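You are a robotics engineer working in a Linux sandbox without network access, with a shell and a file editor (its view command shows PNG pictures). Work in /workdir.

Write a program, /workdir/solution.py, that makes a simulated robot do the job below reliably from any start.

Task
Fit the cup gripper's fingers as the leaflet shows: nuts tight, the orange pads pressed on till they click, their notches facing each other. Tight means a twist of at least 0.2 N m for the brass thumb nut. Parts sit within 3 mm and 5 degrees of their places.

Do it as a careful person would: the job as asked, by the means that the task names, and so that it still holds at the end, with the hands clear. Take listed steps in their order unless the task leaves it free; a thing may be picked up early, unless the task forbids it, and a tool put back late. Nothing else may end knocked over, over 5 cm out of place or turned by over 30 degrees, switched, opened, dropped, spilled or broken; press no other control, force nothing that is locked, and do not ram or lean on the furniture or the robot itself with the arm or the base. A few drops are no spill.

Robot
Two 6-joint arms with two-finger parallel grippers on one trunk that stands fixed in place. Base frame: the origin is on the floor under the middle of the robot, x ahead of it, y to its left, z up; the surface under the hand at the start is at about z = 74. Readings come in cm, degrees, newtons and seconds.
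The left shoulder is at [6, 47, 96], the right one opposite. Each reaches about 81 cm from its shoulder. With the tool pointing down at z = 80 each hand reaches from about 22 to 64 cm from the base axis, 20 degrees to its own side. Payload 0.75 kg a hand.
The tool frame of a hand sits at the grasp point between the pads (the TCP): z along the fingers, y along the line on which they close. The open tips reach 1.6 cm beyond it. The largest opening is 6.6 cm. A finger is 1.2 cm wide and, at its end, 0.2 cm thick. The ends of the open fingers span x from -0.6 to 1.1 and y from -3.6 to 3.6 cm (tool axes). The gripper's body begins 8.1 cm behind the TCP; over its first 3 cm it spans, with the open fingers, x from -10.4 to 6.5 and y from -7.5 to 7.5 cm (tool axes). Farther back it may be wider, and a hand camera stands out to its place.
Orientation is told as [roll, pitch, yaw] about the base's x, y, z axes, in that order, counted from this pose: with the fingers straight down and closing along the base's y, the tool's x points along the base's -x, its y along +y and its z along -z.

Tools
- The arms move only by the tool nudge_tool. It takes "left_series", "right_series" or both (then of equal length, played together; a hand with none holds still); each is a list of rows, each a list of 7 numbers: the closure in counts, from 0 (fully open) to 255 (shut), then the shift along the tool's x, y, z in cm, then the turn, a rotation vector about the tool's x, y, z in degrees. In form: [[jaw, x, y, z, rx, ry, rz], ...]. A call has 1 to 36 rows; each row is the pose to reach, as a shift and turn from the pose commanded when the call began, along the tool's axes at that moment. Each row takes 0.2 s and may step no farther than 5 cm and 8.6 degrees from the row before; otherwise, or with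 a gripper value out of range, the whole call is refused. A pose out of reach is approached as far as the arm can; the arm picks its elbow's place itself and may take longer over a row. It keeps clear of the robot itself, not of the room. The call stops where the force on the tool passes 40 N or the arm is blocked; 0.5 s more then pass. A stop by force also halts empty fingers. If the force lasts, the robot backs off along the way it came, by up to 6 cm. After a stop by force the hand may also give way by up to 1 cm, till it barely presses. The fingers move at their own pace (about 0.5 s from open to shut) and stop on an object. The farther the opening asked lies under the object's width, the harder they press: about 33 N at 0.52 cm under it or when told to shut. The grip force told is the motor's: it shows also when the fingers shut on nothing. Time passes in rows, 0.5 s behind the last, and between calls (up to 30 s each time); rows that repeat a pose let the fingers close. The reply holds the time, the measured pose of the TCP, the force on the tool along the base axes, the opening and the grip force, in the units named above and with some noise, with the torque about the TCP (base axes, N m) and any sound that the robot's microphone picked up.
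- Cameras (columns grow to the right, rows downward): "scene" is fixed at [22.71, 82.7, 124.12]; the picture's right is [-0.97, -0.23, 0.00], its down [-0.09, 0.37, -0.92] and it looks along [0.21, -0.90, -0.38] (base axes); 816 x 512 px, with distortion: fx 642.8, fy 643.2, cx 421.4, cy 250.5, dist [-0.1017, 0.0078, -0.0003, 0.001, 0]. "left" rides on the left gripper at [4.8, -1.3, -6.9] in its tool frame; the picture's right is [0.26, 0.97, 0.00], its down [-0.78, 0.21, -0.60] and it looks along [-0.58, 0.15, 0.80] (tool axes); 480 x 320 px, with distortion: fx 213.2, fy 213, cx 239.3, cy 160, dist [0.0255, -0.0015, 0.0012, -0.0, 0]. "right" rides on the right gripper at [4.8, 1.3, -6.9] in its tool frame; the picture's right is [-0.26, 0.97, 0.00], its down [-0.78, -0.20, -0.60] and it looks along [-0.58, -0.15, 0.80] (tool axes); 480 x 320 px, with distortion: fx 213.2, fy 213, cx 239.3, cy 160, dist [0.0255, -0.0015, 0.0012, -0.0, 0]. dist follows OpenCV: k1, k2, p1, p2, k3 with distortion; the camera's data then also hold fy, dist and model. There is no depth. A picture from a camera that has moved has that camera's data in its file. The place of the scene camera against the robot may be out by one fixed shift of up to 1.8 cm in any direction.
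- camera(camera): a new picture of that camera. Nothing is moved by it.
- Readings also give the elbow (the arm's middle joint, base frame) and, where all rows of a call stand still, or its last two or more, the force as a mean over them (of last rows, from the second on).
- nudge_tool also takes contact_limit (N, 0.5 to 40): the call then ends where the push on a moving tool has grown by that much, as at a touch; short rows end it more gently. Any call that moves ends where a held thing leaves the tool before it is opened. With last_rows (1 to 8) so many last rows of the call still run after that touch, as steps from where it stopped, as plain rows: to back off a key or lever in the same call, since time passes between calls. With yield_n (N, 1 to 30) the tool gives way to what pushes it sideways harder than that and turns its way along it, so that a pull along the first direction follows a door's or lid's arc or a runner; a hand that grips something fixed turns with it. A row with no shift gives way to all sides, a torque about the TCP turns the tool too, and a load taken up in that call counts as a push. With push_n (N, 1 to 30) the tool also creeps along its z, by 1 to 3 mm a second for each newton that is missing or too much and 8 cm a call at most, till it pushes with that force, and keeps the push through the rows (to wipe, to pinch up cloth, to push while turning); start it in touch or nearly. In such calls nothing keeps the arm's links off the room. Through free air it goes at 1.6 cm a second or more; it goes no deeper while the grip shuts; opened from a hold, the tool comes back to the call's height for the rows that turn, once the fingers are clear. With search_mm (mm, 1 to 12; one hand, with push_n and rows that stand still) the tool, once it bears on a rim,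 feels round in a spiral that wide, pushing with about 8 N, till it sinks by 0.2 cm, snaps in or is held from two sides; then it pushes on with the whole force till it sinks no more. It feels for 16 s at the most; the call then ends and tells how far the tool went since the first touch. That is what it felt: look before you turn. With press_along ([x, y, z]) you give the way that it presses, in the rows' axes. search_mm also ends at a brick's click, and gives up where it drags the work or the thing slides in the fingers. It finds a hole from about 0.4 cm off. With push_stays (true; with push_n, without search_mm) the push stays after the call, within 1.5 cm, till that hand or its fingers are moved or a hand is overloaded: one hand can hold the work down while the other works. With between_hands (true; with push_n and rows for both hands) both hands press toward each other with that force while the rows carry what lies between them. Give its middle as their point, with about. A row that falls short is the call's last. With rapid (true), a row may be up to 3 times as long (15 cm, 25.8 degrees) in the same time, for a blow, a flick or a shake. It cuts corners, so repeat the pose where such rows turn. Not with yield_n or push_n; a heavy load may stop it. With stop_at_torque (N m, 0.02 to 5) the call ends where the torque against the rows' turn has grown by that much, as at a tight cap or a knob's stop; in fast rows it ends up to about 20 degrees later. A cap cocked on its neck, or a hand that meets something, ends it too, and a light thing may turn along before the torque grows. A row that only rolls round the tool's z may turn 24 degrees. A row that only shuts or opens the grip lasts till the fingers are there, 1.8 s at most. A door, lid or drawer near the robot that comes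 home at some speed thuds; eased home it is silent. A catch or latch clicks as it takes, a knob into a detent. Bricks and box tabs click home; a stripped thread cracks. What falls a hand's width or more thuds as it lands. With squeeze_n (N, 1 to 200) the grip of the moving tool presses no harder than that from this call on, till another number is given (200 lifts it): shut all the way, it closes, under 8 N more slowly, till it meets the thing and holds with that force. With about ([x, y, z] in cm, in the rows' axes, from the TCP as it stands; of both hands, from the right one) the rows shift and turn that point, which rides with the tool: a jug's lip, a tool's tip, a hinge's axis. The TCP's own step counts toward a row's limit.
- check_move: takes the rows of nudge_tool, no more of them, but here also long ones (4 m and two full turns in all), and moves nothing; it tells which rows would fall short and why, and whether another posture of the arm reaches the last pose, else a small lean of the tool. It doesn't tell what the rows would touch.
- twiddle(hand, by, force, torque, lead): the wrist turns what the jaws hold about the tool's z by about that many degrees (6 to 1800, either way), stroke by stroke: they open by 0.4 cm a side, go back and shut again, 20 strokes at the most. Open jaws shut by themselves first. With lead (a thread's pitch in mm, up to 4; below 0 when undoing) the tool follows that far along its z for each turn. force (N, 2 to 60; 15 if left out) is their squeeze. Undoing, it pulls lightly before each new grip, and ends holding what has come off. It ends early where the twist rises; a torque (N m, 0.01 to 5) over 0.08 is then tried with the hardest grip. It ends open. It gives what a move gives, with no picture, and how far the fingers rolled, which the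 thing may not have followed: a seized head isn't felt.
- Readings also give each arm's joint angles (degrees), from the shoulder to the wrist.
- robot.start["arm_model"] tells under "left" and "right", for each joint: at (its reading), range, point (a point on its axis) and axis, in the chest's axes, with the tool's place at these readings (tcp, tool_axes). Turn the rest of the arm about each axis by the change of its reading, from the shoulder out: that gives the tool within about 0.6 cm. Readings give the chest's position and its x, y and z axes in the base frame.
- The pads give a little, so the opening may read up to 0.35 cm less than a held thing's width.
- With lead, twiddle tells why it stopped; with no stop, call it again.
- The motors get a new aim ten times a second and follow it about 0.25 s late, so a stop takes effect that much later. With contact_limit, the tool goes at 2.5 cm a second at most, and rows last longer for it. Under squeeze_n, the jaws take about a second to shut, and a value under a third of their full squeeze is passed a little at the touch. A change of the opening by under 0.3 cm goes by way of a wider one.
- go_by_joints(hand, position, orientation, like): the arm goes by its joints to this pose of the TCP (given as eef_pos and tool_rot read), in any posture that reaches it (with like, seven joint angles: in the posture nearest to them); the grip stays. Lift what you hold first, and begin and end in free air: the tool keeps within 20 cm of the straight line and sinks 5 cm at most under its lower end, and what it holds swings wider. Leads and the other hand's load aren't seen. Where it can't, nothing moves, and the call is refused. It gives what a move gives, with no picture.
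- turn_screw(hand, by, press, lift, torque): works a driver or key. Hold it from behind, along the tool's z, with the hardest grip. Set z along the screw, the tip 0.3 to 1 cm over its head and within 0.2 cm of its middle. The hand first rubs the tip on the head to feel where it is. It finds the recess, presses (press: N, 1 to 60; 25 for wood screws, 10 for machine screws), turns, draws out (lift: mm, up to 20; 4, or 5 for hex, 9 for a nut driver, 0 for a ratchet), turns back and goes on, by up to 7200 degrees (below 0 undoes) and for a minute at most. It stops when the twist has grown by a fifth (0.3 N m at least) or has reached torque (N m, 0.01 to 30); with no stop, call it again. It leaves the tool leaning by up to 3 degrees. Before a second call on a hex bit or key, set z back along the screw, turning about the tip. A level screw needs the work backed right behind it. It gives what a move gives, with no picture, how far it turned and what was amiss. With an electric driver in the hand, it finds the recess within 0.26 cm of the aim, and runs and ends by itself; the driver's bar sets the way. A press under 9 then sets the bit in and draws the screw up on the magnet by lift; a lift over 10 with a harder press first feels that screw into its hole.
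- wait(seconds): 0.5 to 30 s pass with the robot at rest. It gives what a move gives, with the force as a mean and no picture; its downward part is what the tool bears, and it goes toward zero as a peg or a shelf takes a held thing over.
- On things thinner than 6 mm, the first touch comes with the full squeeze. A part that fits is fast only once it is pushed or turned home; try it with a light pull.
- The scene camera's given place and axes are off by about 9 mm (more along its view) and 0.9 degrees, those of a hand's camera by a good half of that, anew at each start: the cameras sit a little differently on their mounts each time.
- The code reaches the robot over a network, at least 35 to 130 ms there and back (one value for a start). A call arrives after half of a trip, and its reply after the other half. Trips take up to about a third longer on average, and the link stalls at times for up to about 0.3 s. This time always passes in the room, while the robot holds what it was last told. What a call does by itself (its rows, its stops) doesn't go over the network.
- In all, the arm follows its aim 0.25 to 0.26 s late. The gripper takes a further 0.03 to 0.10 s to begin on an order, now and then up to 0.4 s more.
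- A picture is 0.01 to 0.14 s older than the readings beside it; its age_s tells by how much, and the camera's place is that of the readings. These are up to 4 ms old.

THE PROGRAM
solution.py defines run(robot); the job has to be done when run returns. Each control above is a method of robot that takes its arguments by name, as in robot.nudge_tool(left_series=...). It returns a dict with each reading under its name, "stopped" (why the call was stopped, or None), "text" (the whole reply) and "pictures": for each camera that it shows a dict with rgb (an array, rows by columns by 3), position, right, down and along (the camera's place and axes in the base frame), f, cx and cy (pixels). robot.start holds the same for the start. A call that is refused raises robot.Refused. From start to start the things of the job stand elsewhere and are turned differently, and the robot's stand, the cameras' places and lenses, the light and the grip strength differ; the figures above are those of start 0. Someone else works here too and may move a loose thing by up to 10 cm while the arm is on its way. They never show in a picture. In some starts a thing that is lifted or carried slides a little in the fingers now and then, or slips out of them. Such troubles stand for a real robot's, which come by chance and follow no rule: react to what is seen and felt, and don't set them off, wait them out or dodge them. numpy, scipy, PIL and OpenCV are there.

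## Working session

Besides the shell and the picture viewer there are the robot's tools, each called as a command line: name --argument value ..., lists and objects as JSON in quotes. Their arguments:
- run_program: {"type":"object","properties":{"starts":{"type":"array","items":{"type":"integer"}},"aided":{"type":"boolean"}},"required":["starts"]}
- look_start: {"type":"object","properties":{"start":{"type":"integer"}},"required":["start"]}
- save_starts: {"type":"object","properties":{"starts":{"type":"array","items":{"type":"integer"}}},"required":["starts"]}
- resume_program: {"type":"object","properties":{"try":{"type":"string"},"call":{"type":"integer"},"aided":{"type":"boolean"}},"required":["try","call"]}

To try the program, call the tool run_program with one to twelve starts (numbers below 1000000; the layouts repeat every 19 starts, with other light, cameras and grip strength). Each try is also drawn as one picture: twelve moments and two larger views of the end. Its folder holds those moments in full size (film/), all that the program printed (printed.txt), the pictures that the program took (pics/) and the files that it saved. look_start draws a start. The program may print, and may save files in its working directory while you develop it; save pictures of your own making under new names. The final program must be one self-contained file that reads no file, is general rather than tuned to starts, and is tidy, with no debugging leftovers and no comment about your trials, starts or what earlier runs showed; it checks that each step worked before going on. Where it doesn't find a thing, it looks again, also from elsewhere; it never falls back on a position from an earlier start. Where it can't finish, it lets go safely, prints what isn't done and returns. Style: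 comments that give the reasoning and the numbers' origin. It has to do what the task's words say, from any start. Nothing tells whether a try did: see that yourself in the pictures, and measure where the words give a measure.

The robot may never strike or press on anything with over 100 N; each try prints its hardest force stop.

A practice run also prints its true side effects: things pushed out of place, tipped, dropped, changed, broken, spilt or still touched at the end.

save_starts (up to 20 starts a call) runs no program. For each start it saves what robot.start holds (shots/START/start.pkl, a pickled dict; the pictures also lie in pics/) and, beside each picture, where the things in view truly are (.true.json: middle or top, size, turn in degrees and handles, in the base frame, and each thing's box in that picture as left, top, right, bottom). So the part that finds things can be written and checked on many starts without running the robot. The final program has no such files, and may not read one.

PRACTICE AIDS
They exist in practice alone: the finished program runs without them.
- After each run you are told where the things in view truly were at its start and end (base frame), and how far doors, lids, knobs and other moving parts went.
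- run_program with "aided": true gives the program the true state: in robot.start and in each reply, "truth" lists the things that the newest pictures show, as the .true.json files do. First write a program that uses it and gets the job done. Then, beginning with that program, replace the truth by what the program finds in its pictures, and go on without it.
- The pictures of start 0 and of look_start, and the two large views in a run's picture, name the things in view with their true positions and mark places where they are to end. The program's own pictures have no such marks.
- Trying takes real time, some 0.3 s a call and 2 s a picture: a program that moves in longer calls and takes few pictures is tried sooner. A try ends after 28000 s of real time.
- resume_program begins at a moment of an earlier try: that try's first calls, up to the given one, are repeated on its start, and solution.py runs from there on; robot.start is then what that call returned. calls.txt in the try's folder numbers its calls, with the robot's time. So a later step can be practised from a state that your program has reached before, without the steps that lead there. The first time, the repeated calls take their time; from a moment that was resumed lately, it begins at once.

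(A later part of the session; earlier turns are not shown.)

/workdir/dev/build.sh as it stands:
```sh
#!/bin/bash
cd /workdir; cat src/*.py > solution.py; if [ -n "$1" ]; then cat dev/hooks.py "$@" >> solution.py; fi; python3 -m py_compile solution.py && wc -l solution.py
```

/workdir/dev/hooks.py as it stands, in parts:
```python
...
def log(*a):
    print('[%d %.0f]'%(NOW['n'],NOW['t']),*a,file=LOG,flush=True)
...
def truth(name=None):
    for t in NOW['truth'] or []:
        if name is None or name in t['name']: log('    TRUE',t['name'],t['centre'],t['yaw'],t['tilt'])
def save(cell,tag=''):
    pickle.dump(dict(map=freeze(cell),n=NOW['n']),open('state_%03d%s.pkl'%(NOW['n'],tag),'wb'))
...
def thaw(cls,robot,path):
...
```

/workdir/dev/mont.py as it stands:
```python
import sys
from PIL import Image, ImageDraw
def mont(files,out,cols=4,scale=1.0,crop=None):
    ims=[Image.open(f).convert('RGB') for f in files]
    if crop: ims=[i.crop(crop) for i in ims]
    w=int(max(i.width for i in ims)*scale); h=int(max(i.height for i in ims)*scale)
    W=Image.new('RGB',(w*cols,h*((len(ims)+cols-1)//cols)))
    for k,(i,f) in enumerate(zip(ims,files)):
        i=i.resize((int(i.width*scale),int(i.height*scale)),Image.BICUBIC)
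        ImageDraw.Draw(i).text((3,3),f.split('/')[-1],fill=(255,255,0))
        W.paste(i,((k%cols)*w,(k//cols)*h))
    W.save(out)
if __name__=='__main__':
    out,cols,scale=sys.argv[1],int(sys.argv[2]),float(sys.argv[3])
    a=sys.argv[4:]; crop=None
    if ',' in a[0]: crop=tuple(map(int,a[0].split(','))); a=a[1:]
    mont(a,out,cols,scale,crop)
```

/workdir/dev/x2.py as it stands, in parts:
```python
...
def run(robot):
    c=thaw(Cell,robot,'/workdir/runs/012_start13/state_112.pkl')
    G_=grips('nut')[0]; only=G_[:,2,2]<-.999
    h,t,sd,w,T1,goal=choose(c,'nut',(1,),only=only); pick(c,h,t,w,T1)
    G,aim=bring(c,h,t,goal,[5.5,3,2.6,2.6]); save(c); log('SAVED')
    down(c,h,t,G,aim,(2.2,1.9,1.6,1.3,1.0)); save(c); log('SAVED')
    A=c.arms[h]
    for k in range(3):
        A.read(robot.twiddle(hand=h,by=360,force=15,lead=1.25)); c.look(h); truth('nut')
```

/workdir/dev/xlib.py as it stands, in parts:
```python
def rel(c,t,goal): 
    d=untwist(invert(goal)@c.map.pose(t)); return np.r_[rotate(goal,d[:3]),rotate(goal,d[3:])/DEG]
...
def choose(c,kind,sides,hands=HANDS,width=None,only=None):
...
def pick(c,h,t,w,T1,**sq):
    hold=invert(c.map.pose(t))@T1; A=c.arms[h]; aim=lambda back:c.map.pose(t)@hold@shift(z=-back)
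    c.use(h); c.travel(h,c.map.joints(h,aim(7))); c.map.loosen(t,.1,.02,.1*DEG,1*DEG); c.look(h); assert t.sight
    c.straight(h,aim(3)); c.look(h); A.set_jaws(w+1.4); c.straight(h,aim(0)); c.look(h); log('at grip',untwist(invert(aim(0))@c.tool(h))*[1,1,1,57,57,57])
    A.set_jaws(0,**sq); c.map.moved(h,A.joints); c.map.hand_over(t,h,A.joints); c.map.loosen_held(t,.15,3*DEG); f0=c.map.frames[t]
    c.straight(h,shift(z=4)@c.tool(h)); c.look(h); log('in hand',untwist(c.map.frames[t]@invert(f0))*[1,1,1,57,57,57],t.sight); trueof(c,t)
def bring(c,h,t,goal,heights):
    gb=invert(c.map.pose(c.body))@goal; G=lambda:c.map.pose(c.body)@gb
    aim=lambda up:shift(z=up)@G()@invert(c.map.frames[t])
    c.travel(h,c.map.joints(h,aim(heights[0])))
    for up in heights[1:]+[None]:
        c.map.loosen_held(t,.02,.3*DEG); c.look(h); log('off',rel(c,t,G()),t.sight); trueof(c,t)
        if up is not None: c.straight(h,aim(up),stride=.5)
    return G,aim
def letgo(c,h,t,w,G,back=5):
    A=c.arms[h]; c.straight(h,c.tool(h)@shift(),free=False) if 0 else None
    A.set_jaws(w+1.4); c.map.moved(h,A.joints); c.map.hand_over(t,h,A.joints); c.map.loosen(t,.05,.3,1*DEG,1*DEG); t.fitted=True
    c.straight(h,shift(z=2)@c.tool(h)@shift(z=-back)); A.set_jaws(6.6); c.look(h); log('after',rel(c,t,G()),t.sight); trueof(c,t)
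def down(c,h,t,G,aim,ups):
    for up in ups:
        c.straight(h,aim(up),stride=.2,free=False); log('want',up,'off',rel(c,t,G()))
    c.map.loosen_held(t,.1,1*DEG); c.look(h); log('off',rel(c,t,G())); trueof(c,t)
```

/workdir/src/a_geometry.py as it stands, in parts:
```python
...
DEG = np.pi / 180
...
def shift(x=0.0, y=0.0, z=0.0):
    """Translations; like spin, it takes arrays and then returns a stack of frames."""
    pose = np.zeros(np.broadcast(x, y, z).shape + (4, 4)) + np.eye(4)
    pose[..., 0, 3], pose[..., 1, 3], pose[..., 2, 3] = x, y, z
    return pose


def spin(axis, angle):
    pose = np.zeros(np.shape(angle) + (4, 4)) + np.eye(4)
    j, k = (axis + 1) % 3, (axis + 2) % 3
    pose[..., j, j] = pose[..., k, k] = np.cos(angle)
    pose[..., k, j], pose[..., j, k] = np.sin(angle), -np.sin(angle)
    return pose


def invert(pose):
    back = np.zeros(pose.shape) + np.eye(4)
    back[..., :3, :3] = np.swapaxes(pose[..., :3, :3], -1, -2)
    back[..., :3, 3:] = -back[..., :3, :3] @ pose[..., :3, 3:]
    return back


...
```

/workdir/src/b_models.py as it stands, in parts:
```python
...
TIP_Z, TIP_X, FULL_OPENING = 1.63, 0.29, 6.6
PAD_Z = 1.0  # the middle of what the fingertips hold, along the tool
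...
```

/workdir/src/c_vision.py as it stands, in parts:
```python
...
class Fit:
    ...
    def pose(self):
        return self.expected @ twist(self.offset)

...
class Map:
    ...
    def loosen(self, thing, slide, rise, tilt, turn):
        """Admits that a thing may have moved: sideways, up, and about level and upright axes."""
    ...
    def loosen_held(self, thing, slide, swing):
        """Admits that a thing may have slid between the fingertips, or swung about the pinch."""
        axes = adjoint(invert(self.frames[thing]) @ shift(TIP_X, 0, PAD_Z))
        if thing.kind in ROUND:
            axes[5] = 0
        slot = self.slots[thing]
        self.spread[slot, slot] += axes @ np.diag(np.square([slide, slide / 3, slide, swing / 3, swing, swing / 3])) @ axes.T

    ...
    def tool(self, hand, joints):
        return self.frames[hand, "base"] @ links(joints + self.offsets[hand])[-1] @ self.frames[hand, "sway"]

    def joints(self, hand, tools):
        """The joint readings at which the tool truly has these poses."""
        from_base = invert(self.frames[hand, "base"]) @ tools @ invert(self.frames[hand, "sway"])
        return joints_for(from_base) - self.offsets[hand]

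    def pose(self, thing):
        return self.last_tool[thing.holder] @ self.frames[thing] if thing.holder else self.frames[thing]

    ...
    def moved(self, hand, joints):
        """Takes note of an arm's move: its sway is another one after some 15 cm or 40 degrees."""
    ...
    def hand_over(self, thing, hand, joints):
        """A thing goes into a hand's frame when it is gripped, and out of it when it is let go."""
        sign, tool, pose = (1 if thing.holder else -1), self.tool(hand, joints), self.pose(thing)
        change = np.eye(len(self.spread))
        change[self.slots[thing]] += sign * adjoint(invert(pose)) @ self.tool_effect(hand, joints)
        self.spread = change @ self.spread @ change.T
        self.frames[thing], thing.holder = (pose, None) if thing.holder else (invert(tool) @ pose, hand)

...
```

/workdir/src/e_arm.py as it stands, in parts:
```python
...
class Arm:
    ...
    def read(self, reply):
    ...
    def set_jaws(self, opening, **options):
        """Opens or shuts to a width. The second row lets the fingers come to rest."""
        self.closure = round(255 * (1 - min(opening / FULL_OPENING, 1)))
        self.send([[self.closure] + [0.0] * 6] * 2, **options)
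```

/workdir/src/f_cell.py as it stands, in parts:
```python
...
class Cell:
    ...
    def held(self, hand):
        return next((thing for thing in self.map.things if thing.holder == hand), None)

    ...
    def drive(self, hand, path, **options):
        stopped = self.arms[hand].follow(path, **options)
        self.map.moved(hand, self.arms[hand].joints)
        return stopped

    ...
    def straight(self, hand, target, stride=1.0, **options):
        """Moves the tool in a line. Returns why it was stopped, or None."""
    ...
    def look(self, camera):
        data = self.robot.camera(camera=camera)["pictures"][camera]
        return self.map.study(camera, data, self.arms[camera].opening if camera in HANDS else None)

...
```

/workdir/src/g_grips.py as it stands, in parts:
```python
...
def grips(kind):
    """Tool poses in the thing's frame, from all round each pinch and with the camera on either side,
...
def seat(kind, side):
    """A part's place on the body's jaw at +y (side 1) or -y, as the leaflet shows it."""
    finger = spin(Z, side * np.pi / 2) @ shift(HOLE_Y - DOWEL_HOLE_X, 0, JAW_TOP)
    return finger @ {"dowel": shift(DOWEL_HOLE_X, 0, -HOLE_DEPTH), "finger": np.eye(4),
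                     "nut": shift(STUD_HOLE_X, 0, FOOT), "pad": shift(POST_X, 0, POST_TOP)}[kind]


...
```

```bash
cd /workdir; sed -n 20,26p runs/013_start13/calls.txt | cut -c1-200; cat > dev/x3.py <<'EOF'
@guarded
def run(robot):
    c=thaw(Cell,robot,'/workdir/runs/013_start13/state_136.pkl')
    h='right'; A=c.arms[h]; t=c.held(h); log('joints',A.joints/DEG)
    S=lambda:c.map.pose(c.body)@seat('nut',1)
    aim=lambda up:shift(z=up)@S()@spin(Z,0)
    hold=invert(c.map.pose(t))@c.tool(h)
    c.straight(h,shift(z=-.4)@c.tool(h),stride=.2,free=False); log(rel(c,t,S())); c.look(h); truth('nut')
    A.set_jaws(3.5); c.map.moved(h,A.joints); c.map.hand_over(t,h,A.joints); c.map.loosen(t,.05,.3,1*DEG,1*DEG); c.look(h); truth('nut')
    up=.8
    for k in range(9):
        T=lambda b,up:S()@shift(z=up+1.0)@spin(Z,b)@spin(Y,np.pi)@shift(-TIP_X,0,-PAD_Z)
        bs=np.arange(0,360,5)*DEG; q=c.map.joints(h,T(bs,up)); b0=bs[abs(q[:,5]+150*DEG).argmin()]
        cur=invert(S())@c.tool(h); b=np.arctan2(-cur[1,0],-cur[0,0]); n=(A.joints[5]+150*DEG)
        c.drive(h,c.map.joints(h,T(b+np.linspace(0,n,40)[1:],up))); b=b+n
        A.set_jaws(0)
        for j in range(3):
            th=np.linspace(0,100*DEG,15)[1:]
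            st=c.drive(h,c.map.joints(h,T(b-th,up-th/2/np.pi*.125)),free=False,stop_at_torque=.35); b-=100*DEG; up-=.125*100/360
            log('roll',A.joints[5]/DEG,'lag',(A.aim-A.joints)/DEG,'up',up)
            if st: break
        A.set_jaws(3.5); p=c.look(h); tr=[x for x in NOW['truth'] if 'nut' in x['name'] and x['centre'][2]>80]; log(tr, rel(c,t,S()))
        if tr: up=tr[0]['centre'][2]-85.9
        c.map.loosen(t,.02,.15,0,0)
        if st: break
    save(c)
EOF
dev/build.sh dev/xlib.py dev/x3.py
```

```text
20 47.4 s nudge_tool
21 50.2 s nudge_tool
22 50.4 s camera
23 55.4 s nudge_tool
24 55.5 s camera
25 57.9 s nudge_tool
26 58.0 s camera
1359 solution.py
```

resume_program --try "013_start13" --call 24 --aided true

```text
start 13: the program ran to its end; ended at 291 s after 56 calls; force stops 0; side effects: none; picture: runs/014_start13/film.png
truly, at the start (base frame, cm): steel dowel middle [54.0, 15.4, 76.2], turned 136.0 degrees; gripper finger middle [40.6, -33.0, 78.0], turned 147.0 degrees; steel dowel middle [26.0, 7.0, 76.2], turned -50.0 degrees; gripper finger middle [34.8, 9.3, 78.0], turned -156.0 degrees; brass thumb nut middle [34.5, -20.9, 74.8], turned -19.0 degrees; finger pad middle [35.6, -13.1, 75.5], turned -124.0 degrees; brass thumb nut middle [24.4, 11.8, 74.8], turned 88.0 degrees; finger pad middle [30.6, 25.3, 75.5], turned 7.0 degrees; dowel block middle [41.8, 19.5, 75.1], turned -90.0 degrees; leaflet middle [67.7, -12.7, 87.3], turned -95.0 degrees
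truly, at the end (base frame, cm): steel dowel middle [54.0, 15.4, 76.2], turned 136.0 degrees; gripper finger middle [40.6, -33.0, 78.0], turned 147.0 degrees; steel dowel middle [26.0, 7.0, 76.2], turned -50.0 degrees; gripper finger middle [34.8, 9.3, 78.0], turned -156.0 degrees; brass thumb nut middle [34.5, -20.9, 74.8], turned -19.0 degrees; finger pad middle [35.6, -13.1, 75.5], turned -124.0 degrees; brass thumb nut middle [24.4, 11.8, 74.8], turned 88.0 degrees; finger pad middle [30.6, 25.3, 75.5], turned 7.0 degrees; leaflet middle [67.7, -12.7, 87.3], turned -95.0 degrees; dowel block middle [41.8, 19.5, 75.1], turned -90.0 degrees; red coupler middle [44.4, 51.5, 74.9], turned 0.0 degrees
```

```bash
cd /workdir; cut -c1-250 runs/014_start13/log.txt | head -20; head -3 runs/013_start13/calls.txt; head -3 runs/014_start13/calls.txt; tail -2 runs/012_start13/calls.txt
```

```text
[136 0] joints [38.92 42.7  58.29  4.11 85.19 -2.3 ]
[137 57]    nudge r 3  [40.99, -12.26, 92.9] F [0.5, -1.2, 2.0] M [0.0, 0.04, -0.03] w 0.01 26.2
[137 57] [ -3.86   0.72   6.01 -21.52  -3.01  76.14]
[138 57]   pic right bo:226/0.82/0.6/1.7 le:48/1.00/6.3/0.1 bl:17/1.00/0.5/0.4 fi:85/0.93/0.3/0.5 fi:25/0.27/0.2/0.8 pa:40/0.69/0.3/0.3 nu:48/0.24/0.5/0.1
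[138 57]     TRUE brass thumb nut [34.5, -20.9, 74.8] -19.0 0
[138 57]     TRUE brass thumb nut [24.4, 11.8, 74.8] 88.0 0
[139 59]    nudge r 2  [40.92, -12.25, 92.86] F [-1.2, -1.7, 0.7] M [0.01, -0.08, 0.0] w 3.48 0.0
[140 59]   pic right bo:149/0.86/0.2/0.7 le:76/1.00/5.3/0.2 fi:157/0.17/0.3/0.9 pa:40/0.65/0.2/0.3 nu:107/0.20/2.8/0.8
[140 59]     TRUE brass thumb nut [34.5, -20.9, 74.8] -19.0 0
[140 59]     TRUE brass thumb nut [24.4, 11.8, 74.8] 88.0 0
[141 67]    nudge r 36  [40.17, -11.88, 92.97] F [1.6, 3.4, -0.7] M [0.07, 0.01, -0.04] w 3.48 0.0
[142 70]    nudge r 9  [40.3, -11.95, 93.11] F [3.0, 5.0, -0.5] M [0.02, 0.06, -0.11] w 3.48 0.1
[143 71]    nudge r 2  [40.29, -11.98, 93.13] F [2.1, 3.0, -2.1] M [0.06, 0.04, -0.06] w 0.0 25.8
[144 78]    nudge r 33 {'stop_at_torque': 0.35} [43.37, -12.57, 90.65] F [-4.7, -5.3, 0.2] M [-0.08, 0.0, 0.03] w 0.0 26.1
[144 78] roll -64.7 lag [-6.1   1.56  0.25 11.63 -5.53  3.17] up 0.7652777777777778
[145 85]    nudge r 31 {'stop_at_torque': 0.35} [43.71, -12.89, 90.58] F [-0.1, -1.2, -2.0] M [0.02, -0.03, 0.04] w 0.0 25.5
[145 85] roll 34.5 lag [-6.49 -0.01  1.08 11.43 -5.73  3.5 ] up 0.7305555555555556
[146 92]    nudge r 31 {'stop_at_torque': 0.35} [43.55, -13.04, 90.76] F [5.7, 4.3, -1.2] M [0.01, 0.05, 0.05] w 0.0 26.1
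[146 92] roll 134.7 lag [-5.99  0.24  1.14 11.35 -5.29  3.3 ] up 0.6958333333333334
[147 93]    nudge r 2  [43.53, -13.05, 90.73] F [6.4, 5.9, -0.2] M [0.01, 0.05, 0.07] w 3.51 0.1
1 8.9 s nudge_tool
2 12.7 s nudge_tool
3 12.8 s camera
1 8.9 s nudge_tool
2 12.7 s nudge_tool
3 12.8 s camera
111 203.5 s nudge_tool
112 203.6 s camera
```

```bash
cd /workdir; python3 - <<'EOF'
s=open('dev/x3.py').read()
s=s.replace("""    c=thaw(Cell,robot,'/workdir/runs/013_start13/state_136.pkl')
""","""    c=thaw(Cell,robot,'/workdir/runs/012_start13/state_112.pkl')
    G_=grips('nut')[0]; only=G_[:,2,2]<-.999
    h,t,sd,w,T1,goal=choose(c,'nut',(1,),only=only); pick(c,h,t,w,T1)
    G,aim=bring(c,h,t,goal,[5.5,3,2.6,2.6])
    down(c,h,t,G,aim,(2.0,1.5,1.0))
""")
s+="""    h,t,sd,w,T1,goal=choose(c,'pad',(1,)); A=c.arms[h]
    c.straight('right',shift(z=6)@c.tool('right')); c.arms['right'].set_jaws(6.6); pick(c,h,t,w,T1)
    G,aim=bring(c,h,t,goal,[5.5,2.4,1.9,1.9])
    for up in (1.4,1.0,.6,.3,0,-.4,-.8,-1.2,-1.7,-2.2,-2.8):
        c.straight(h,aim(up),stride=.2,free=False); log('want',up,'off',rel(c,t,G())); c.map.loosen_held(t,.05,1*DEG); c.look(h); truth('pad')
        if 'click' in A.reply['text']: break
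    c.straight(h,c.tool(h),free=False); letgo(c,h,t,w,G)
"""
open('dev/x3.py','w').write(s)
EOF
dev/build.sh dev/xlib.py dev/x3.py
```

```text
1370 solution.py
```

resume_program --try "012_start13" --call 112 --aided true

```text
start 13: the program ran to its end; ended at 597 s after 143 calls; force stops 0; side effects: none; picture: runs/015_start13/film.png
truly, at the start (base frame, cm): steel dowel middle [54.0, 15.4, 76.2], turned 136.0 degrees; gripper finger middle [40.6, -33.0, 78.0], turned 147.0 degrees; steel dowel middle [26.0, 7.0, 76.2], turned -50.0 degrees; gripper finger middle [34.8, 9.3, 78.0], turned -156.0 degrees; brass thumb nut middle [34.5, -20.9, 74.8], turned -19.0 degrees; finger pad middle [35.6, -13.1, 75.5], turned -124.0 degrees; brass thumb nut middle [24.4, 11.8, 74.8], turned 88.0 degrees; finger pad middle [30.6, 25.3, 75.5], turned 7.0 degrees; dowel block middle [41.8, 19.5, 75.1], turned -90.0 degrees; leaflet middle [67.7, -12.7, 87.3], turned -95.0 degrees
truly, at the end (base frame, cm): steel dowel middle [45.3, 4.2, 84.6], turned 136.0 degrees; gripper finger middle [45.4, -9.7, 88.0], turned -90.0 degrees; steel dowel middle [45.3, -8.2, 84.6], turned -80.0 degrees; gripper finger middle [34.8, 9.3, 78.0], turned -156.0 degrees; brass thumb nut middle [45.3, -13.0, 86.0], turned -91.0 degrees; finger pad middle [45.4, -5.2, 92.1], turned -90.0 degrees; brass thumb nut middle [24.4, 11.8, 74.8], turned 88.0 degrees; finger pad middle [30.6, 25.3, 75.5], turned 7.0 degrees; leaflet middle [67.7, -12.7, 87.3], turned -95.0 degrees; dowel block middle [41.8, 19.5, 75.1], turned -90.0 degrees; red coupler middle [44.4, 51.5, 74.9], turned 0.0 degrees
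```

```bash
cd /workdir; cut -c1-230 runs/015_start13/log.txt | grep -v "pic right" | sed -n '22,175p'
```

```text
[130 232]     est nut [ 45.87 -13.32  88.32] true [45.1, -13.1, 88.5] -55.0 5
[131 234]    nudge r 3  [45.42, -13.38, 89.07] F [2.1, 1.4, 2.1] M [-0.03, 0.05, -0.08] w 2.58 32.8
[131 234] want 2.0 off [-0.08 -0.1   1.71  0.06  0.02 -0.07]
[132 235]    nudge r 2  [45.4, -13.41, 89.05] F [0.6, -0.4, 1.4] M [0.0, 0.06, -0.05] w 2.58 33.1
[132 235] want 1.5 off [-0.1  -0.13  1.69  0.02  0.1   0.12]
[133 236]    nudge r 4  [45.49, -13.29, 88.99] F [-2.1, -1.8, 7.1] M [0.03, 0.01, 0.06] w 2.53 33.1
[133 236] want 1.0 off [ 0.01 -0.    1.64  0.17 -0.58  0.23]
[134 236] off [ 0.02 -0.06  1.59  0.41 -1.23  0.16]
[134 236]     est nut [ 45.93 -13.42  87.49] true [45.1, -13.2, 87.7] -56.0 2
[134 236] joints [38.95 41.91 58.71  3.98 85.3  -2.1 ]
[135 238]    nudge r 3  [45.58, -13.17, 88.82] F [3.9, 2.1, 5.6] M [-0.03, -0.03, 0.05] w 2.53 33.0
[135 238] [ 0.12  0.13  1.42  0.07 -1.74 55.02]
[136 238]     TRUE brass thumb nut [45.3, -13.0, 87.5] -57.0 1
[136 238]     TRUE brass thumb nut [24.4, 11.8, 74.8] 88.0 0
[137 240]    nudge r 2  [45.43, -13.38, 88.43] F [2.2, 1.9, 1.5] M [-0.02, 0.07, 0.03] w 3.46 0.0
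[138 240]     TRUE brass thumb nut [45.3, -13.0, 86.7] -57.0 0
[138 240]     TRUE brass thumb nut [24.4, 11.8, 74.8] 88.0 0
[139 248]    nudge r 36  [45.24, -13.5, 88.12] F [5.2, 4.4, -1.0] M [0.08, -0.03, -0.05] w 3.46 0.0
[140 249]    nudge r 3  [45.16, -13.67, 88.12] F [0.3, 1.4, -1.6] M [0.02, -0.05, -0.06] w 3.46 0.1
[141 250]    nudge r 2  [45.09, -13.53, 88.16] F [0.7, 2.0, 0.6] M [0.03, -0.02, -0.08] w 2.56 32.9
[142 256]    nudge r 28 {'stop_at_torque': 0.35} [45.34, -13.2, 88.13] F [-5.3, -4.4, 3.8] M [-0.12, 0.09, 0.11] w 2.57 33.4
[142 256] roll -49.5 lag [-0.25 -0.54 -0.51  0.13 -0.6   0.41] up 0.7652777777777778
[143 263]    nudge r 28 {'stop_at_torque': 0.35} [45.55, -13.47, 88.07] F [4.0, 3.8, 0.1] M [-0.07, 0.05, 0.12] w 2.57 32.8
[143 263] roll 49.9 lag [-0.36 -1.91 -0.05 -0.09 -0.32  0.54] up 0.7305555555555556
[144 269]    nudge r 28 {'stop_at_torque': 0.35} [45.26, -13.67, 88.05] F [2.8, 2.0, 0.0] M [-0.04, -0.01, 0.11] w 2.55 32.9
[144 269] roll 150.0 lag [ 0.26 -1.88 -0.04 -0.09 -0.08  0.54] up 0.6958333333333334
[145 270]    nudge r 2  [45.27, -13.66, 88.06] F [2.5, 2.4, -0.2] M [0.0, 0.05, 0.02] w 3.43 0.1
[146 270] [{'name': 'brass thumb nut', 'centre': [45.3, -13.0, 86.6], 'size': [2.7, 2.7, 1.6], 'yaw': 0.0, 'tilt': 0, 'foot_top_z': [85.8, 87.4]}] [-0.04 -0.04  0.95 -0.57 -1.16 55.07]
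[147 278]    nudge r 36  [45.8, -13.4, 87.87] F [-3.8, -2.6, -0.6] M [-0.07, 0.03, -0.02] w 3.43 0.1
[148 286]    nudge r 36  [45.15, -13.33, 87.97] F [5.5, 5.4, -0.5] M [-0.06, 0.03, -0.04] w 3.43 0.1
[149 288]    nudge r 6  [45.04, -13.56, 88.02] F [3.7, 3.2, -1.2] M [0.02, -0.01, -0.08] w 3.43 0.1
[150 290]    nudge r 2  [44.99, -13.53, 88.03] F [4.6, 5.8, 0.5] M [-0.08, 0.06, -0.01] w 2.56 33.3
[151 296]    nudge r 28 {'stop_at_torque': 0.35} [45.32, -13.09, 87.98] F [-2.4, -1.0, 5.3] M [-0.2, 0.12, 0.11] w 2.56 32.5
[151 296] roll -49.8 lag [-0.42 -0.57 -0.54  0.04 -0.39  0.57] up 0.6652777777777664
[152 302]    nudge r 28 {'stop_at_torque': 0.35} [45.65, -13.49, 87.94] F [3.0, 3.6, 0.2] M [0.01, 0.05, 0.1] w 2.56 33.4
[152 302] roll 49.7 lag [-0.26 -2.05  0.2   0.16 -0.41  0.56] up 0.6305555555555442
[153 308]    nudge r 28 {'stop_at_torque': 0.35} [45.23, -13.78, 87.91] F [1.8, -0.4, -0.2] M [0.11, -0.07, 0.08] w 2.56 33.2
[153 308] roll 149.9 lag [ 0.28 -1.93 -0.02  0.06 -0.36  0.46] up 0.595833333333322
[154 309]    nudge r 2  [45.25, -13.76, 87.93] F [1.0, -0.2, -1.9] M [0.06, 0.03, 0.04] w 3.57 0.0
[155 309] [{'name': 'brass thumb nut', 'centre': [45.3, -13.0, 86.5], 'size': [2.7, 2.7, 1.6], 'yaw': 60.0, 'tilt': 0, 'foot_top_z': [85.7, 87.3]}] [-0.02 -0.01  0.61 -0.59 -0.77 55.08]
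[156 318]    nudge r 36  [45.81, -13.43, 87.72] F [-6.0, -4.2, 0.2] M [-0.05, 0.02, -0.02] w 3.57 0.2
[157 325]    nudge r 36  [45.13, -13.43, 87.75] F [1.8, 1.9, -1.6] M [0.06, 0.01, -0.06] w 3.57 0.1
[158 327]    nudge r 6  [45.08, -13.41, 87.74] F [2.2, 1.8, -2.0] M [0.06, 0.01, -0.07] w 3.57 0.2
[159 328]    nudge r 2  [45.11, -13.51, 87.76] F [2.5, 3.7, 0.1] M [-0.01, 0.05, -0.01] w 2.53 32.9
[160 335]    nudge r 28 {'stop_at_torque': 0.35} [45.3, -13.21, 87.72] F [-5.0, -4.2, 1.0] M [0.04, 0.21, 0.08] w 2.53 32.7
[160 335] roll -49.5 lag [-0.37 -0.58 -0.84  0.18 -0.25  0.28] up 0.5652777777777721
[161 341]    nudge r 28 {'stop_at_torque': 0.35} [45.54, -13.46, 87.69] F [1.0, 1.3, -0.5] M [0.05, -0.05, 0.08] w 2.53 32.7
[161 341] roll 49.5 lag [-0.3  -2.24  0.23  0.   -0.58  0.78] up 0.5305555555555499
[162 347]    nudge r 28 {'stop_at_torque': 0.35} [45.26, -13.65, 87.65] F [2.4, 3.1, 0.9] M [0.1, 0.12, 0.11] w 2.53 32.8
[162 347] roll 149.8 lag [ 0.13 -2.17  0.1  -0.1  -0.12  0.59] up 0.4958333333333277
[163 348]    nudge r 2  [45.24, -13.67, 87.67] F [1.1, 0.8, -2.4] M [0.08, 0.03, 0.02] w 3.55 0.1
[164 348] [{'name': 'brass thumb nut', 'centre': [45.3, -13.0, 86.4], 'size': [2.7, 2.7, 1.6], 'yaw': 120.0, 'tilt': 0, 'foot_top_z': [85.6, 87.2]}] [-0.02 -0.    0.5  -0.59 -0.76 55.08]
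[165 357]    nudge r 36  [45.87, -13.35, 87.61] F [-2.0, -2.2, 0.2] M [-0.05, 0.02, -0.11] w 3.55 0.1
[166 364]    nudge r 36  [45.08, -13.38, 87.57] F [3.0, 3.4, -0.8] M [0.02, -0.02, -0.07] w 3.55 0.0
[167 366]    nudge r 6  [45.16, -13.46, 87.61] F [7.0, 5.4, -1.0] M [-0.08, 0.0, -0.07] w 3.55 0.1
[168 368]    nudge r 2  [45.17, -13.5, 87.61] F [4.3, 4.4, 1.1] M [-0.03, 0.01, -0.03] w 2.55 33.3
[169 374]    nudge r 28 {'stop_at_torque': 0.35} [45.32, -13.26, 87.59] F [-7.4, -5.7, 1.8] M [-0.15, 0.04, 0.07] w 2.55 33.2
[169 374] roll -49.9 lag [-0.28 -0.73 -0.63  0.08 -0.53  0.5 ] up 0.4652777777777778
[170 380]    nudge r 28 {'stop_at_torque': 0.35} [45.54, -13.44, 87.55] F [4.3, 3.0, 0.3] M [-0.03, 0.2, 0.1] w 2.55 33.5
[170 380] roll 49.5 lag [-0.3  -2.32  0.26 -0.02 -0.56  0.61] up 0.4305555555555556
[171 386]    nudge r 28 {'stop_at_torque': 0.35} [45.28, -13.61, 87.52] F [4.7, 4.3, 0.4] M [0.05, 0.15, 0.08] w 2.55 32.8
[171 386] roll 149.6 lag [ 0.08 -2.23  0.15 -0.01 -0.05  0.61] up 0.39583333333333337
[172 388]    nudge r 2  [45.28, -13.61, 87.53] F [5.2, 3.7, -1.2] M [0.0, 0.03, 0.04] w 3.55 0.0
[173 388] [{'name': 'brass thumb nut', 'centre': [45.3, -13.0, 86.3], 'size': [2.7, 2.7, 1.6], 'yaw': 180.0, 'tilt': 0, 'foot_top_z': [85.5, 87.1]}] [-0.01 -0.    0.41 -0.57 -0.75 55.08]
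[174 396]    nudge r 36  [45.76, -13.4, 87.49] F [-3.4, -2.9, 0.1] M [-0.02, 0.0, 0.0] w 3.55 0.1
[175 404]    nudge r 36  [45.17, -13.36, 87.51] F [6.3, 5.3, -0.7] M [-0.06, 0.01, -0.05] w 3.55 0.0
[176 406]    nudge r 6  [45.02, -13.55, 87.54] F [3.9, 3.8, -0.9] M [-0.05, 0.0, -0.03] w 3.55 0.1
[177 407]    nudge r 2  [45.0, -13.52, 87.56] F [0.4, 1.9, -0.3] M [0.04, -0.03, 0.01] w 2.55 32.9
[178 413]    nudge r 28 {'stop_at_torque': 0.35} [45.3, -13.12, 87.48] F [-2.5, -1.4, 1.6] M [-0.14, 0.22, 0.1] w 2.55 33.0
[178 413] roll -50.0 lag [-0.51 -0.69 -0.72  0.31 -0.2   0.51] up 0.36527777777776926
[179 419]    nudge r 28 {'stop_at_torque': 0.35} [45.66, -13.46, 87.45] F [4.8, 4.4, 0.4] M [0.13, 0.02, 0.12] w 2.55 33.3
[179 419] roll 49.4 lag [-0.25 -2.49  0.61  0.1  -0.74  0.62] up 0.33055555555554705
[180 426]    nudge r 28 {'stop_at_torque': 0.35} [45.24, -13.76, 87.41] F [4.8, 4.8, -0.2] M [0.06, 0.23, 0.03] w 2.55 33.6
[180 426] roll 149.5 lag [ 0.22 -2.07 -0.15 -0.09 -0.06  0.62] up 0.29583333333332484
[181 427]    nudge r 2  [45.2, -13.8, 87.44] F [1.1, -0.3, -1.9] M [0.06, -0.04, 0.04] w 3.54 0.0
[182 427] [{'name': 'brass thumb nut', 'centre': [45.3, -13.0, 86.2], 'size': [2.7, 2.7, 1.6], 'yaw': -120.0, 'tilt': 0, 'foot_top_z': [85.4, 87.0]}] [-0.01  0.01  0.31 -0.51 -0.7  55.08]
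[183 435]    nudge r 36  [45.89, -13.41, 87.45] F [-2.0, -0.9, 0.0] M [-0.04, 0.06, -0.04] w 3.54 0.0
[184 443]    nudge r 36  [45.12, -13.34, 87.5] F [4.0, 4.1, -1.1] M [0.05, 0.0, -0.08] w 3.54 0.0
[185 445]    nudge r 6  [45.17, -13.52, 87.54] F [2.5, 2.2, -2.0] M [0.05, -0.03, -0.05] w 3.54 0.0
[186 446]    nudge r 2  [45.14, -13.49, 87.55] F [0.5, 1.9, 0.0] M [-0.01, 0.01, -0.04] w 2.54 33.5
[187 452]    nudge r 28 {'stop_at_torque': 0.35} [45.34, -13.25, 87.48] F [-9.2, -7.4, 2.8] M [0.0, -0.17, 0.11] w 2.54 32.9
[187 452] roll -49.9 lag [-0.37 -0.61 -0.67  0.32 -0.46  0.57] up 0.26527777777777495
[188 458]    nudge r 28 {'stop_at_torque': 0.35} [45.52, -13.45, 87.46] F [-0.4, 0.5, -0.5] M [0.22, -0.07, 0.11] w 2.54 33.2
[188 458] roll 49.8 lag [-0.38 -2.2   0.26  0.19 -0.67  0.39] up 0.23055555555555274
[189 465]    nudge r 28 {'stop_at_torque': 0.35} [45.27, -13.64, 87.39] F [2.6, 2.3, 1.0] M [-0.06, -0.18, 0.08] w 2.54 33.2
[189 465] roll 149.6 lag [ 0.18 -1.98 -0.16  0.09  0.2   0.69] up 0.19583333333333053
[190 466]    nudge r 2  [45.25, -13.65, 87.4] F [4.9, 4.1, -0.7] M [0.05, 0.05, 0.06] w 3.54 0.0
[191 466] [{'name': 'brass thumb nut', 'centre': [45.3, -13.0, 86.1], 'size': [2.7, 2.7, 1.6], 'yaw': -60.0, 'tilt': 0, 'foot_top_z': [85.3, 86.9]}] [-0.01  0.02  0.21 -0.41 -0.65 55.08]
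[192 474]    nudge r 36  [45.89, -13.33, 87.35] F [-3.4, -2.9, -1.1] M [0.04, -0.02, -0.06] w 3.54 0.0
[193 482]    nudge r 36  [44.97, -13.35, 87.34] F [2.4, 2.2, -1.9] M [0.01, 0.03, -0.06] w 3.54 0.0
[194 484]    nudge r 6  [45.05, -13.44, 87.31] F [2.7, 2.6, -1.4] M [0.01, -0.01, -0.07] w 3.54 0.0
[195 485]    nudge r 2  [45.07, -13.49, 87.3] F [1.8, 3.3, 0.1] M [-0.09, 0.04, -0.04] w 2.55 33.1
[196 491]    nudge r 28 {'stop_at_torque': 0.35} [45.31, -13.18, 87.3] F [-4.4, -3.3, 0.7] M [0.04, 0.24, 0.12] w 2.55 33.1
[196 491] roll -49.7 lag [-0.24 -0.63 -0.8   0.12 -0.22  0.37] up 0.16527777777776642
[197 498]    nudge r 28 {'stop_at_torque': 0.35} [45.59, -13.45, 87.25] F [0.9, 0.4, -6.1] M [0.18, -0.14, 0.08] w 2.55 32.7
[197 498] roll 49.7 lag [-0.42 -2.38  0.39  0.11 -0.61  0.48] up 0.1305555555555442
[198 504]    nudge r 28 {'stop_at_torque': 0.35} [45.27, -13.68, 87.22] F [2.6, 1.7, -0.1] M [0.1, 0.24, 0.11] w 2.55 33.2
[198 504] roll 149.7 lag [ 0.21 -2.41  0.47  0.11 -0.59  0.58] up 0.09583333333332199
[199 505]    nudge r 2  [45.4, -13.58, 87.32] F [3.4, 2.2, -1.8] M [0.04, 0.0, -0.02] w 3.54 0.1
[200 505] [{'name': 'brass thumb nut', 'centre': [45.3, -13.0, 86.0], 'size': [2.7, 2.7, 1.6], 'yaw': -1.0, 'tilt': 0, 'foot_top_z': [85.2, 86.8]}] [-0.01  0.02  0.12 -0.36 -0.6  55.07]
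[201 513]    nudge r 36  [45.87, -13.29, 87.2] F [-4.4, -3.3, 1.1] M [0.02, -0.02, -0.11] w 3.54 0.0
[202 521]    nudge r 36  [45.24, -13.26, 87.28] F [4.3, 3.6, -1.1] M [0.09, -0.04, -0.08] w 3.54 0.1
[203 523]    nudge r 6  [45.09, -13.59, 87.25] F [1.7, 1.8, -1.5] M [0.07, -0.01, -0.07] w 3.54 0.3
[204 524]    nudge r 2  [45.06, -13.54, 87.26] F [3.4, 3.2, 0.2] M [-0.14, -0.02, -0.04] w 2.52 33.1
[205 532]    nudge r 28 {'stop_at_torque': 0.35} [45.29, -13.08, 87.22] F [-6.7, -5.4, 0.6] M [-0.05, 0.05, 0.34] w 2.58 33.1
[205 532] roll -50.5 lag [-0.45 -0.65 -0.7   0.12 -0.19  1.21] up 0.06527777777777209
[206 538]    nudge r 28 {'stop_at_torque': 0.35} [47.69, -13.86, 87.6] F [-2.2, -0.2, -0.9] M [0.06, -0.03, -0.1] w 0.01 23.3 stopped in row 27 (right hand): the held thing left the tool; the commanded pose is now the measured one
[206 538] roll 39.6 lag [ 0.   -1.35 -0.43  0.02 -0.01 -0.03] up 0.030555555555549868
[207 539]    nudge r 2  [47.72, -13.8, 87.55] F [2.0, 0.7, 0.2] M [-0.02, -0.01, -0.07] w 3.5 0.0
[208 539] [{'name': 'brass thumb nut', 'centre': [45.3, -13.0, 86.0], 'size': [2.7, 2.7, 1.6], 'yaw': -91.0, 'tilt': 0, 'foot_top_z': [85.2, 86.8]}] [-0.01 -0.01  0.14 -0.34 -0.6  55.08]
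[208 539] plan pad right 1 cost 1.1845385113661042 lean 15.000000000003558 cam up -0.25881904510251647 hold [[0.2 0.  1.8]]
[209 542]    nudge r 6  [47.65, -13.83, 93.51] F [-0.2, 0.6, -2.3] M [0.0, -0.03, -0.03] w 3.5 0.1
[210 543]    nudge r 2  [47.62, -13.77, 93.62] F [-0.6, 0.8, -1.6] M [0.01, -0.02, -0.1] w 6.62 0.1
[211 546]    nudge r 13  [34.52, -15.12, 83.08] F [0.4, 0.7, 1.4] M [0.01, 0.06, -0.05] w 6.62 0.1
[213 548]    nudge r 4  [35.72, -14.74, 79.59] F [-3.8, -2.0, 1.7] M [-0.03, 0.07, -0.04] w 6.62 0.0
[215 550]    nudge r 2  [35.79, -14.7, 79.58] F [-4.1, -3.2, 1.2] M [0.03, 0.01, -0.02] w 4.8 0.1
[216 551]    nudge r 3  [36.21, -13.78, 76.75] F [-2.4, -2.5, 2.1] M [-0.03, 0.04, 0.06] w 4.8 0.0
[217 551] at grip [-0.19 -0.18  0.08 -0.07  0.23  0.51]
[218 552]    nudge r 2  [36.24, -13.71, 76.69] F [-3.0, -2.9, 1.6] M [0.02, -0.06, -0.02] w 3.32 33.1
[219 554]    nudge r 4  [36.13, -13.74, 80.77] F [-0.6, 0.3, -3.5] M [0.06, -0.01, 0.06] w 3.32 33.0
[220 554] in hand [-0.04 -0.18 -0.   -0.71 -0.01  0.85] True
[220 554]     est pad [ 36.28 -13.56  79.53] true [35.7, -13.2, 79.5] -125.0 0
[221 557]    nudge r 11  [45.14, -5.94, 98.78] F [-7.1, -5.6, -2.1] M [-0.05, 0.0, -0.04] w 3.32 33.1
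[222 557] off [-0.24  0.01  5.32 -0.41 -0.2   0.17] True
[222 557]     est pad [45.7  -5.91 97.3 ] true [45.1, -5.5, 97.3] -90.0 1
[223 560]    nudge r 6  [45.49, -5.89, 95.86] F [0.7, 0.9, 2.2] M [-0.02, 0.0, -0.05] w 3.32 32.4
[224 560] off [ 0.1   0.04  2.39 -0.24 -0.16  0.28] True
[224 560]     est pad [46.05 -5.88 94.37] true [45.4, -5.5, 94.4] -90.0 1
[225 561]    nudge r 2  [45.51, -5.98, 95.34] F [7.6, 7.0, 0.7] M [-0.06, 0.0, 0.02] w 3.32 33.1
[226 561] off [ 0.11 -0.03  1.85 -0.2  -0.01  0.2 ] True
[226 561]     est pad [46.05 -5.96 93.83] true [45.4, -5.6, 93.8] -90.0 1
[227 562]    nudge r 1  [45.49, -6.02, 95.36] F [7.1, 7.3, 0.9] M [-0.04, -0.04, 0.06] w 3.32 32.9
[228 562] off [ 0.09 -0.08  1.89 -0.12 -0.07 -0.2 ] True
[228 562]     est pad [46.03 -6.01 93.87] true [45.4, -5.7, 93.9] -90.0 1
[229 564]    nudge r 3  [45.46, -6.03, 94.99] F [7.7, 7.1, 1.1] M [0.0, 0.06, -0.08] w 3.32 32.7
[229 564] want 1.4 off [ 0.   -0.02  1.59  0.22 -0.23 -0.11]
[230 564]     TRUE finger pad [45.4, -5.7, 93.5] -90.0 1
[230 564]     TRUE finger pad [30.6, 25.3, 75.5] 7.0 0
[231 566]    nudge r 4  [45.5, -6.01, 94.98] F [-0.4, -1.0, 5.7] M [-0.07, 0.09, 0.0] w 3.32 33.4
[231 566] want 1.0 off [ 0.03  0.    1.59  0.46 -0.33 -0.04]
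[232 566]     TRUE finger pad [45.4, -5.6, 93.5] -90.0 1
[232 566]     TRUE finger pad [30.6, 25.3, 75.5] 7.0 0
[233 568]    nudge r 5  [45.61, -5.93, 94.98] F [1.4, 0.6, 12.2] M [-0.18, 0.19, 0.01] w 3.32 33.2
[233 568] want 0.6 off [ 0.14  0.1   1.58  0.92 -0.5   0.02]
[234 568]     TRUE finger pad [45.5, -5.5, 93.5] -90.0 2
[234 568]     TRUE finger pad [30.6, 25.3, 75.5] 7.0 0
[235 570]    nudge r 7  [45.45, -5.64, 94.18] F [1.3, 3.3, 1.9] M [0.06, -0.08, 0.02] w 3.32 33.6
[235 570] want 0.3 off [-0.01  0.41  0.8   0.64 -0.72 -0.14]
[236 570]     TRUE finger pad [45.3, -5.2, 92.7] -90.0 2
[236 570]     TRUE finger pad [30.6, 25.3, 75.5] 7.0 0
[237 573]    nudge r 5  [45.47, -5.66, 93.75] F [-0.5, 2.8, 0.4] M [0.17, -0.17, -0.09] w 3.32 33.3
[237 573] want 0 off [ 0.01  0.41  0.35  0.85 -0.74  0.24]
[238 573]     TRUE finger pad [45.3, -5.2, 92.3] -90.0 2
[238 573]     TRUE finger pad [30.6, 25.3, 75.5] 7.0 0
```

```bash
cd /workdir; cut -c1-230 runs/015_start13/log.txt | grep -v "pic right\|30.6, 25.3" | sed -n '172,205p'; python3 dev/mont.py /tmp/p.png 2 0.75 runs/015_start13/fit_{200,208,228,238}_right.jpg
```

```text
[239 575] want -0.4 off [ 0.01  0.47  0.24  1.07 -0.83  0.12]
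[240 575]     TRUE finger pad [45.4, -5.2, 92.1] -90.0 2
[241 577]    nudge r 6  [45.51, -5.59, 93.6] F [2.1, 3.8, 11.1] M [-0.14, 0.3, 0.11] w 3.32 33.1
[241 577] want -0.8 off [ 0.06  0.49  0.2   1.37 -0.98  0.18]
[242 577]     TRUE finger pad [45.4, -5.2, 92.1] -90.0 1
[243 580]    nudge r 8  [45.55, -5.58, 93.57] F [-2.7, -2.0, 10.6] M [-0.15, 0.13, 0.06] w 3.32 32.8
[243 580] want -1.2 off [ 0.09  0.53  0.17  1.55 -0.93  0.15]
[244 580]     TRUE finger pad [45.4, -5.2, 92.1] -90.0 1
[245 583]    nudge r 10  [45.57, -5.6, 93.54] F [1.4, 2.0, 16.0] M [-0.24, 0.51, 0.17] w 3.34 33.2
[245 583] want -1.7 off [ 0.11  0.54  0.15  1.96 -1.1  -0.02]
[246 583]     TRUE finger pad [45.4, -5.2, 92.1] -90.0 0
[247 586]    nudge r 13  [45.6, -5.6, 93.49] F [-3.4, -2.9, 19.5] M [-0.24, 0.62, 0.09] w 3.33 32.7
[247 586] want -2.2 off [ 0.14  0.59  0.11  2.07 -1.28  0.  ]
[248 586]     TRUE finger pad [45.4, -5.2, 92.1] -90.0 0
[249 591]    nudge r 15  [45.63, -5.61, 93.46] F [-4.7, -4.8, 22.9] M [-0.28, 0.58, 0.1] w 3.35 32.6
[249 591] want -2.8 off [ 0.15  0.63  0.08  2.54 -1.34 -0.12]
[250 591]     TRUE finger pad [45.4, -5.2, 92.1] -90.0 0
[251 592]    nudge r 1  [45.64, -5.61, 93.46] F [-3.8, -4.9, 24.2] M [-0.24, 0.54, 0.09] w 3.35 33.2
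[252 593]    nudge r 2  [45.56, -6.15, 90.64] F [0.8, 1.1, 1.7] M [0.01, 0.11, -0.07] w 4.76 0.1
[253 595]    nudge r 7  [45.34, -8.07, 97.54] F [-0.1, 0.2, -2.4] M [0.07, -0.04, 0.01] w 4.76 0.0
[254 597]    nudge r 2  [45.41, -8.05, 97.79] F [2.2, 2.6, -0.8] M [-0.02, 0.03, 0.02] w 6.56 0.1
[255 597] after [ 0.   -0.11 -2.69 -1.58  0.48 -0.21] False
[255 597]     est pad [45.97 -5.98 89.29] true [45.4, -5.2, 92.1] -90.0 0
[255 597] real 311 s cpu 24 s
```

View /tmp/p.png

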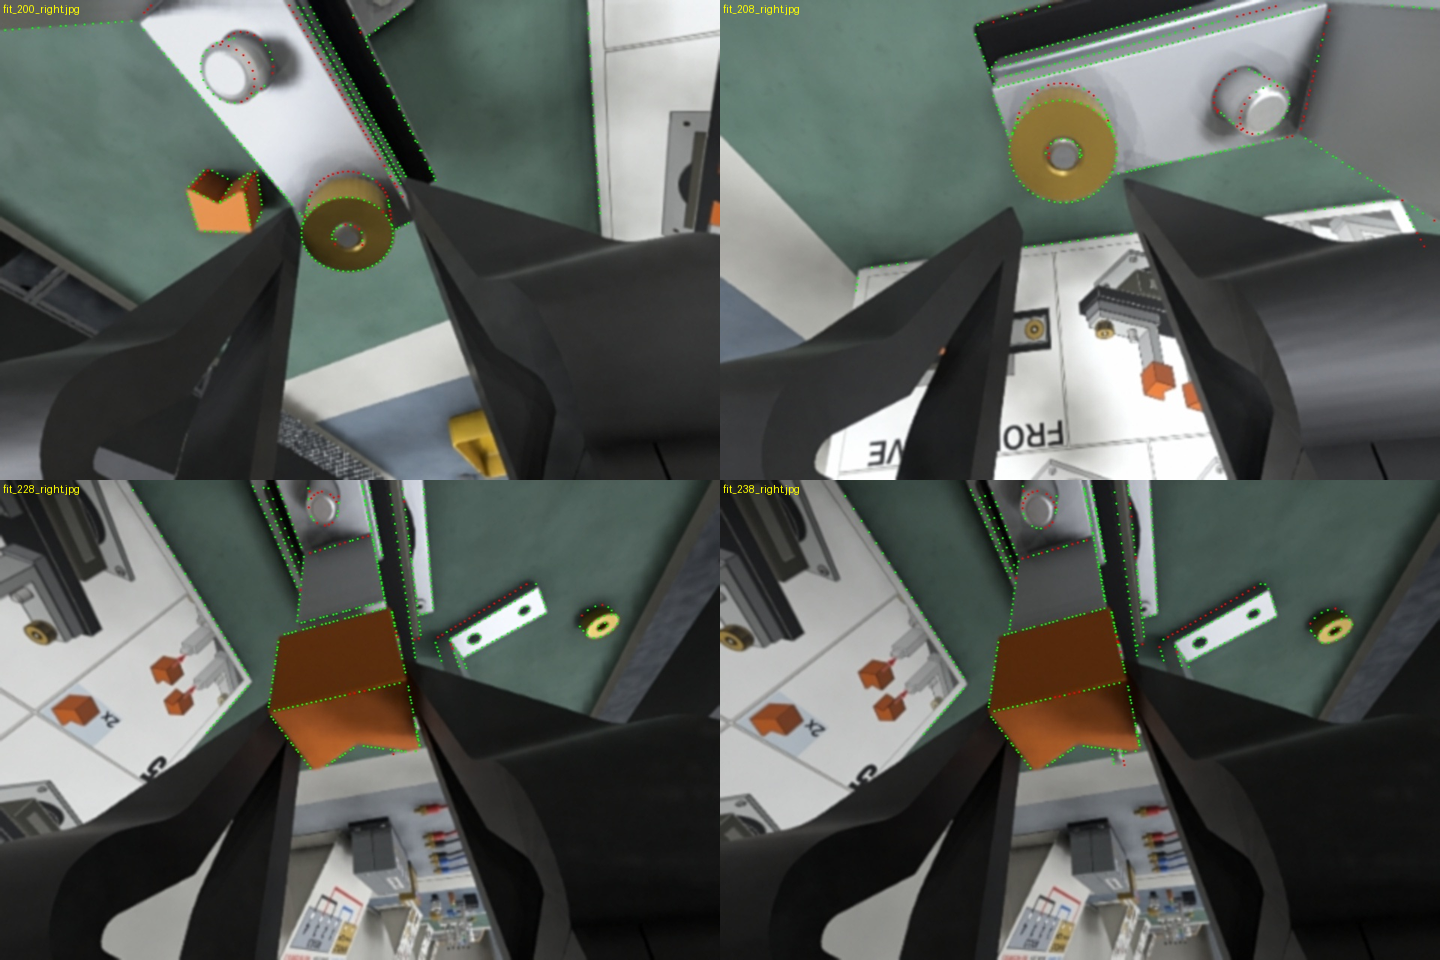

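```bash
cd /workdir; grep -n -i "click\|sound\|heard" runs/015_start13/log.txt | cut -c1-300; grep "^\[239\|^\[237" runs/015_start13/log.txt | cut -c1-300; python3 - <<'EOF'
import pickle
R=pickle.load(open('/workdir/runs/015_start13/rec.pkl','rb'))
print(R[126][2]['text'][:900]); print([k for k in R[126][2]])
print([t for t in R[-1][2]['truth'] if 'pad' in t['name'] or 'finger' in t['name']])
EOF
```

```text
208:[239 575]    nudge r 5  [45.48, -5.6, 93.63] F [-0.4, 1.7, 3.7] M [0.11, -0.03, 0.22] w 3.32 33.1 heard: snap
[237 573]    nudge r 5  [45.47, -5.66, 93.75] F [-0.5, 2.8, 0.4] M [0.17, -0.17, -0.09] w 3.32 33.3
[237 573] want 0 off [ 0.01  0.41  0.35  0.85 -0.74  0.24]
[239 575]    nudge r 5  [45.48, -5.6, 93.63] F [-0.4, 1.7, 3.7] M [0.11, -0.03, 0.22] w 3.32 33.1 heard: snap
[239 575] want -0.4 off [ 0.01  0.47  0.24  1.07 -0.83  0.12]
time_s: 574.8
left_eef_pos: [36.71, 47.37, 115.04]
left_tool_rot: [0.0, -30.2, -0.1]
left_ft_force: [0.2, -0.2, 0.7]
left_moment: [-0.01, -0.04, 0.03]
left_grip_width: 6.56
left_grasp_force: 0.1
left_joint angles: [-1.1, -27.4, 0.0, 104.0, 0.6, 73.3, -1.2]
left_elbow: [-2.39, 46.71, 125.2]
right_eef_pos: [45.48, -5.6, 93.63]
right_tool_rot: [3.0, -17.5, 84.9]
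right_ft_force: [-0.4, 1.7, 3.7]
right_moment: [0.11, -0.03, 0.22]
right_grip_width: 3.32
right_grasp_force: 33.1
right_joint angles: [41.5, 39.0, 0.0, 56.6, 14.7, 74.2, -46.7]
right_elbow: [23.65, -31.25, 115.3]
right joints allow a turn about the tool's z of: [220.0, -120.0]
chest position: [-0.01, 0.01, 95.99]
chest axes: [[1.0, 0.0, 0.0], [0.0, 1.0, -0.0001], [0.0, 0.0001, 1.0]]
heard: snap
['stopped', 'text', 'time_s', 'left_eef_pos', 'left_tool_rot', 'left_ft_force', 'left_moment', 'left_grip_width', 'left_grasp_force', 'left_joint angles', 'left_elbow', 'right_eef_pos', 'right_tool_rot', 'right_ft_force', 'right_moment', 'right_grip_width', 'right_grasp_force', 'right_joint angles', 'right_elbow', "right joints allow a turn about the tool's z of", 'chest position', 'chest axes', 'heard', 'truth']
[{'name': 'gripper finger', 'centre': [45.4, -9.7, 88.0], 'size': [9.7, 3.2, 8.0], 'yaw': -90.0, 'tilt': 0, 'foot_top_z': [84.0, 92.0]}, {'name': 'gripper finger', 'centre': [34.8, 9.3, 78.0], 'size': [9.7, 3.2, 8.0], 'yaw': -156.0, 'tilt': 0, 'foot_top_z': [74.0, 82.0]}, {'name': 'finger pad', 'centre': [45.4, -5.2, 92.1], 'size': [3.0, 3.4, 3.0], 'yaw': -90.0, 'tilt': 0, 'foot_top_z': [90.6, 93.6]}, {'name': 'finger pad', 'centre': [30.6, 25.3, 75.5], 'size': [3.0, 3.4, 3.0], 'yaw': 7.0, 'tilt': 0, 'foot_top_z': [74.0, 77.0]}]
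```

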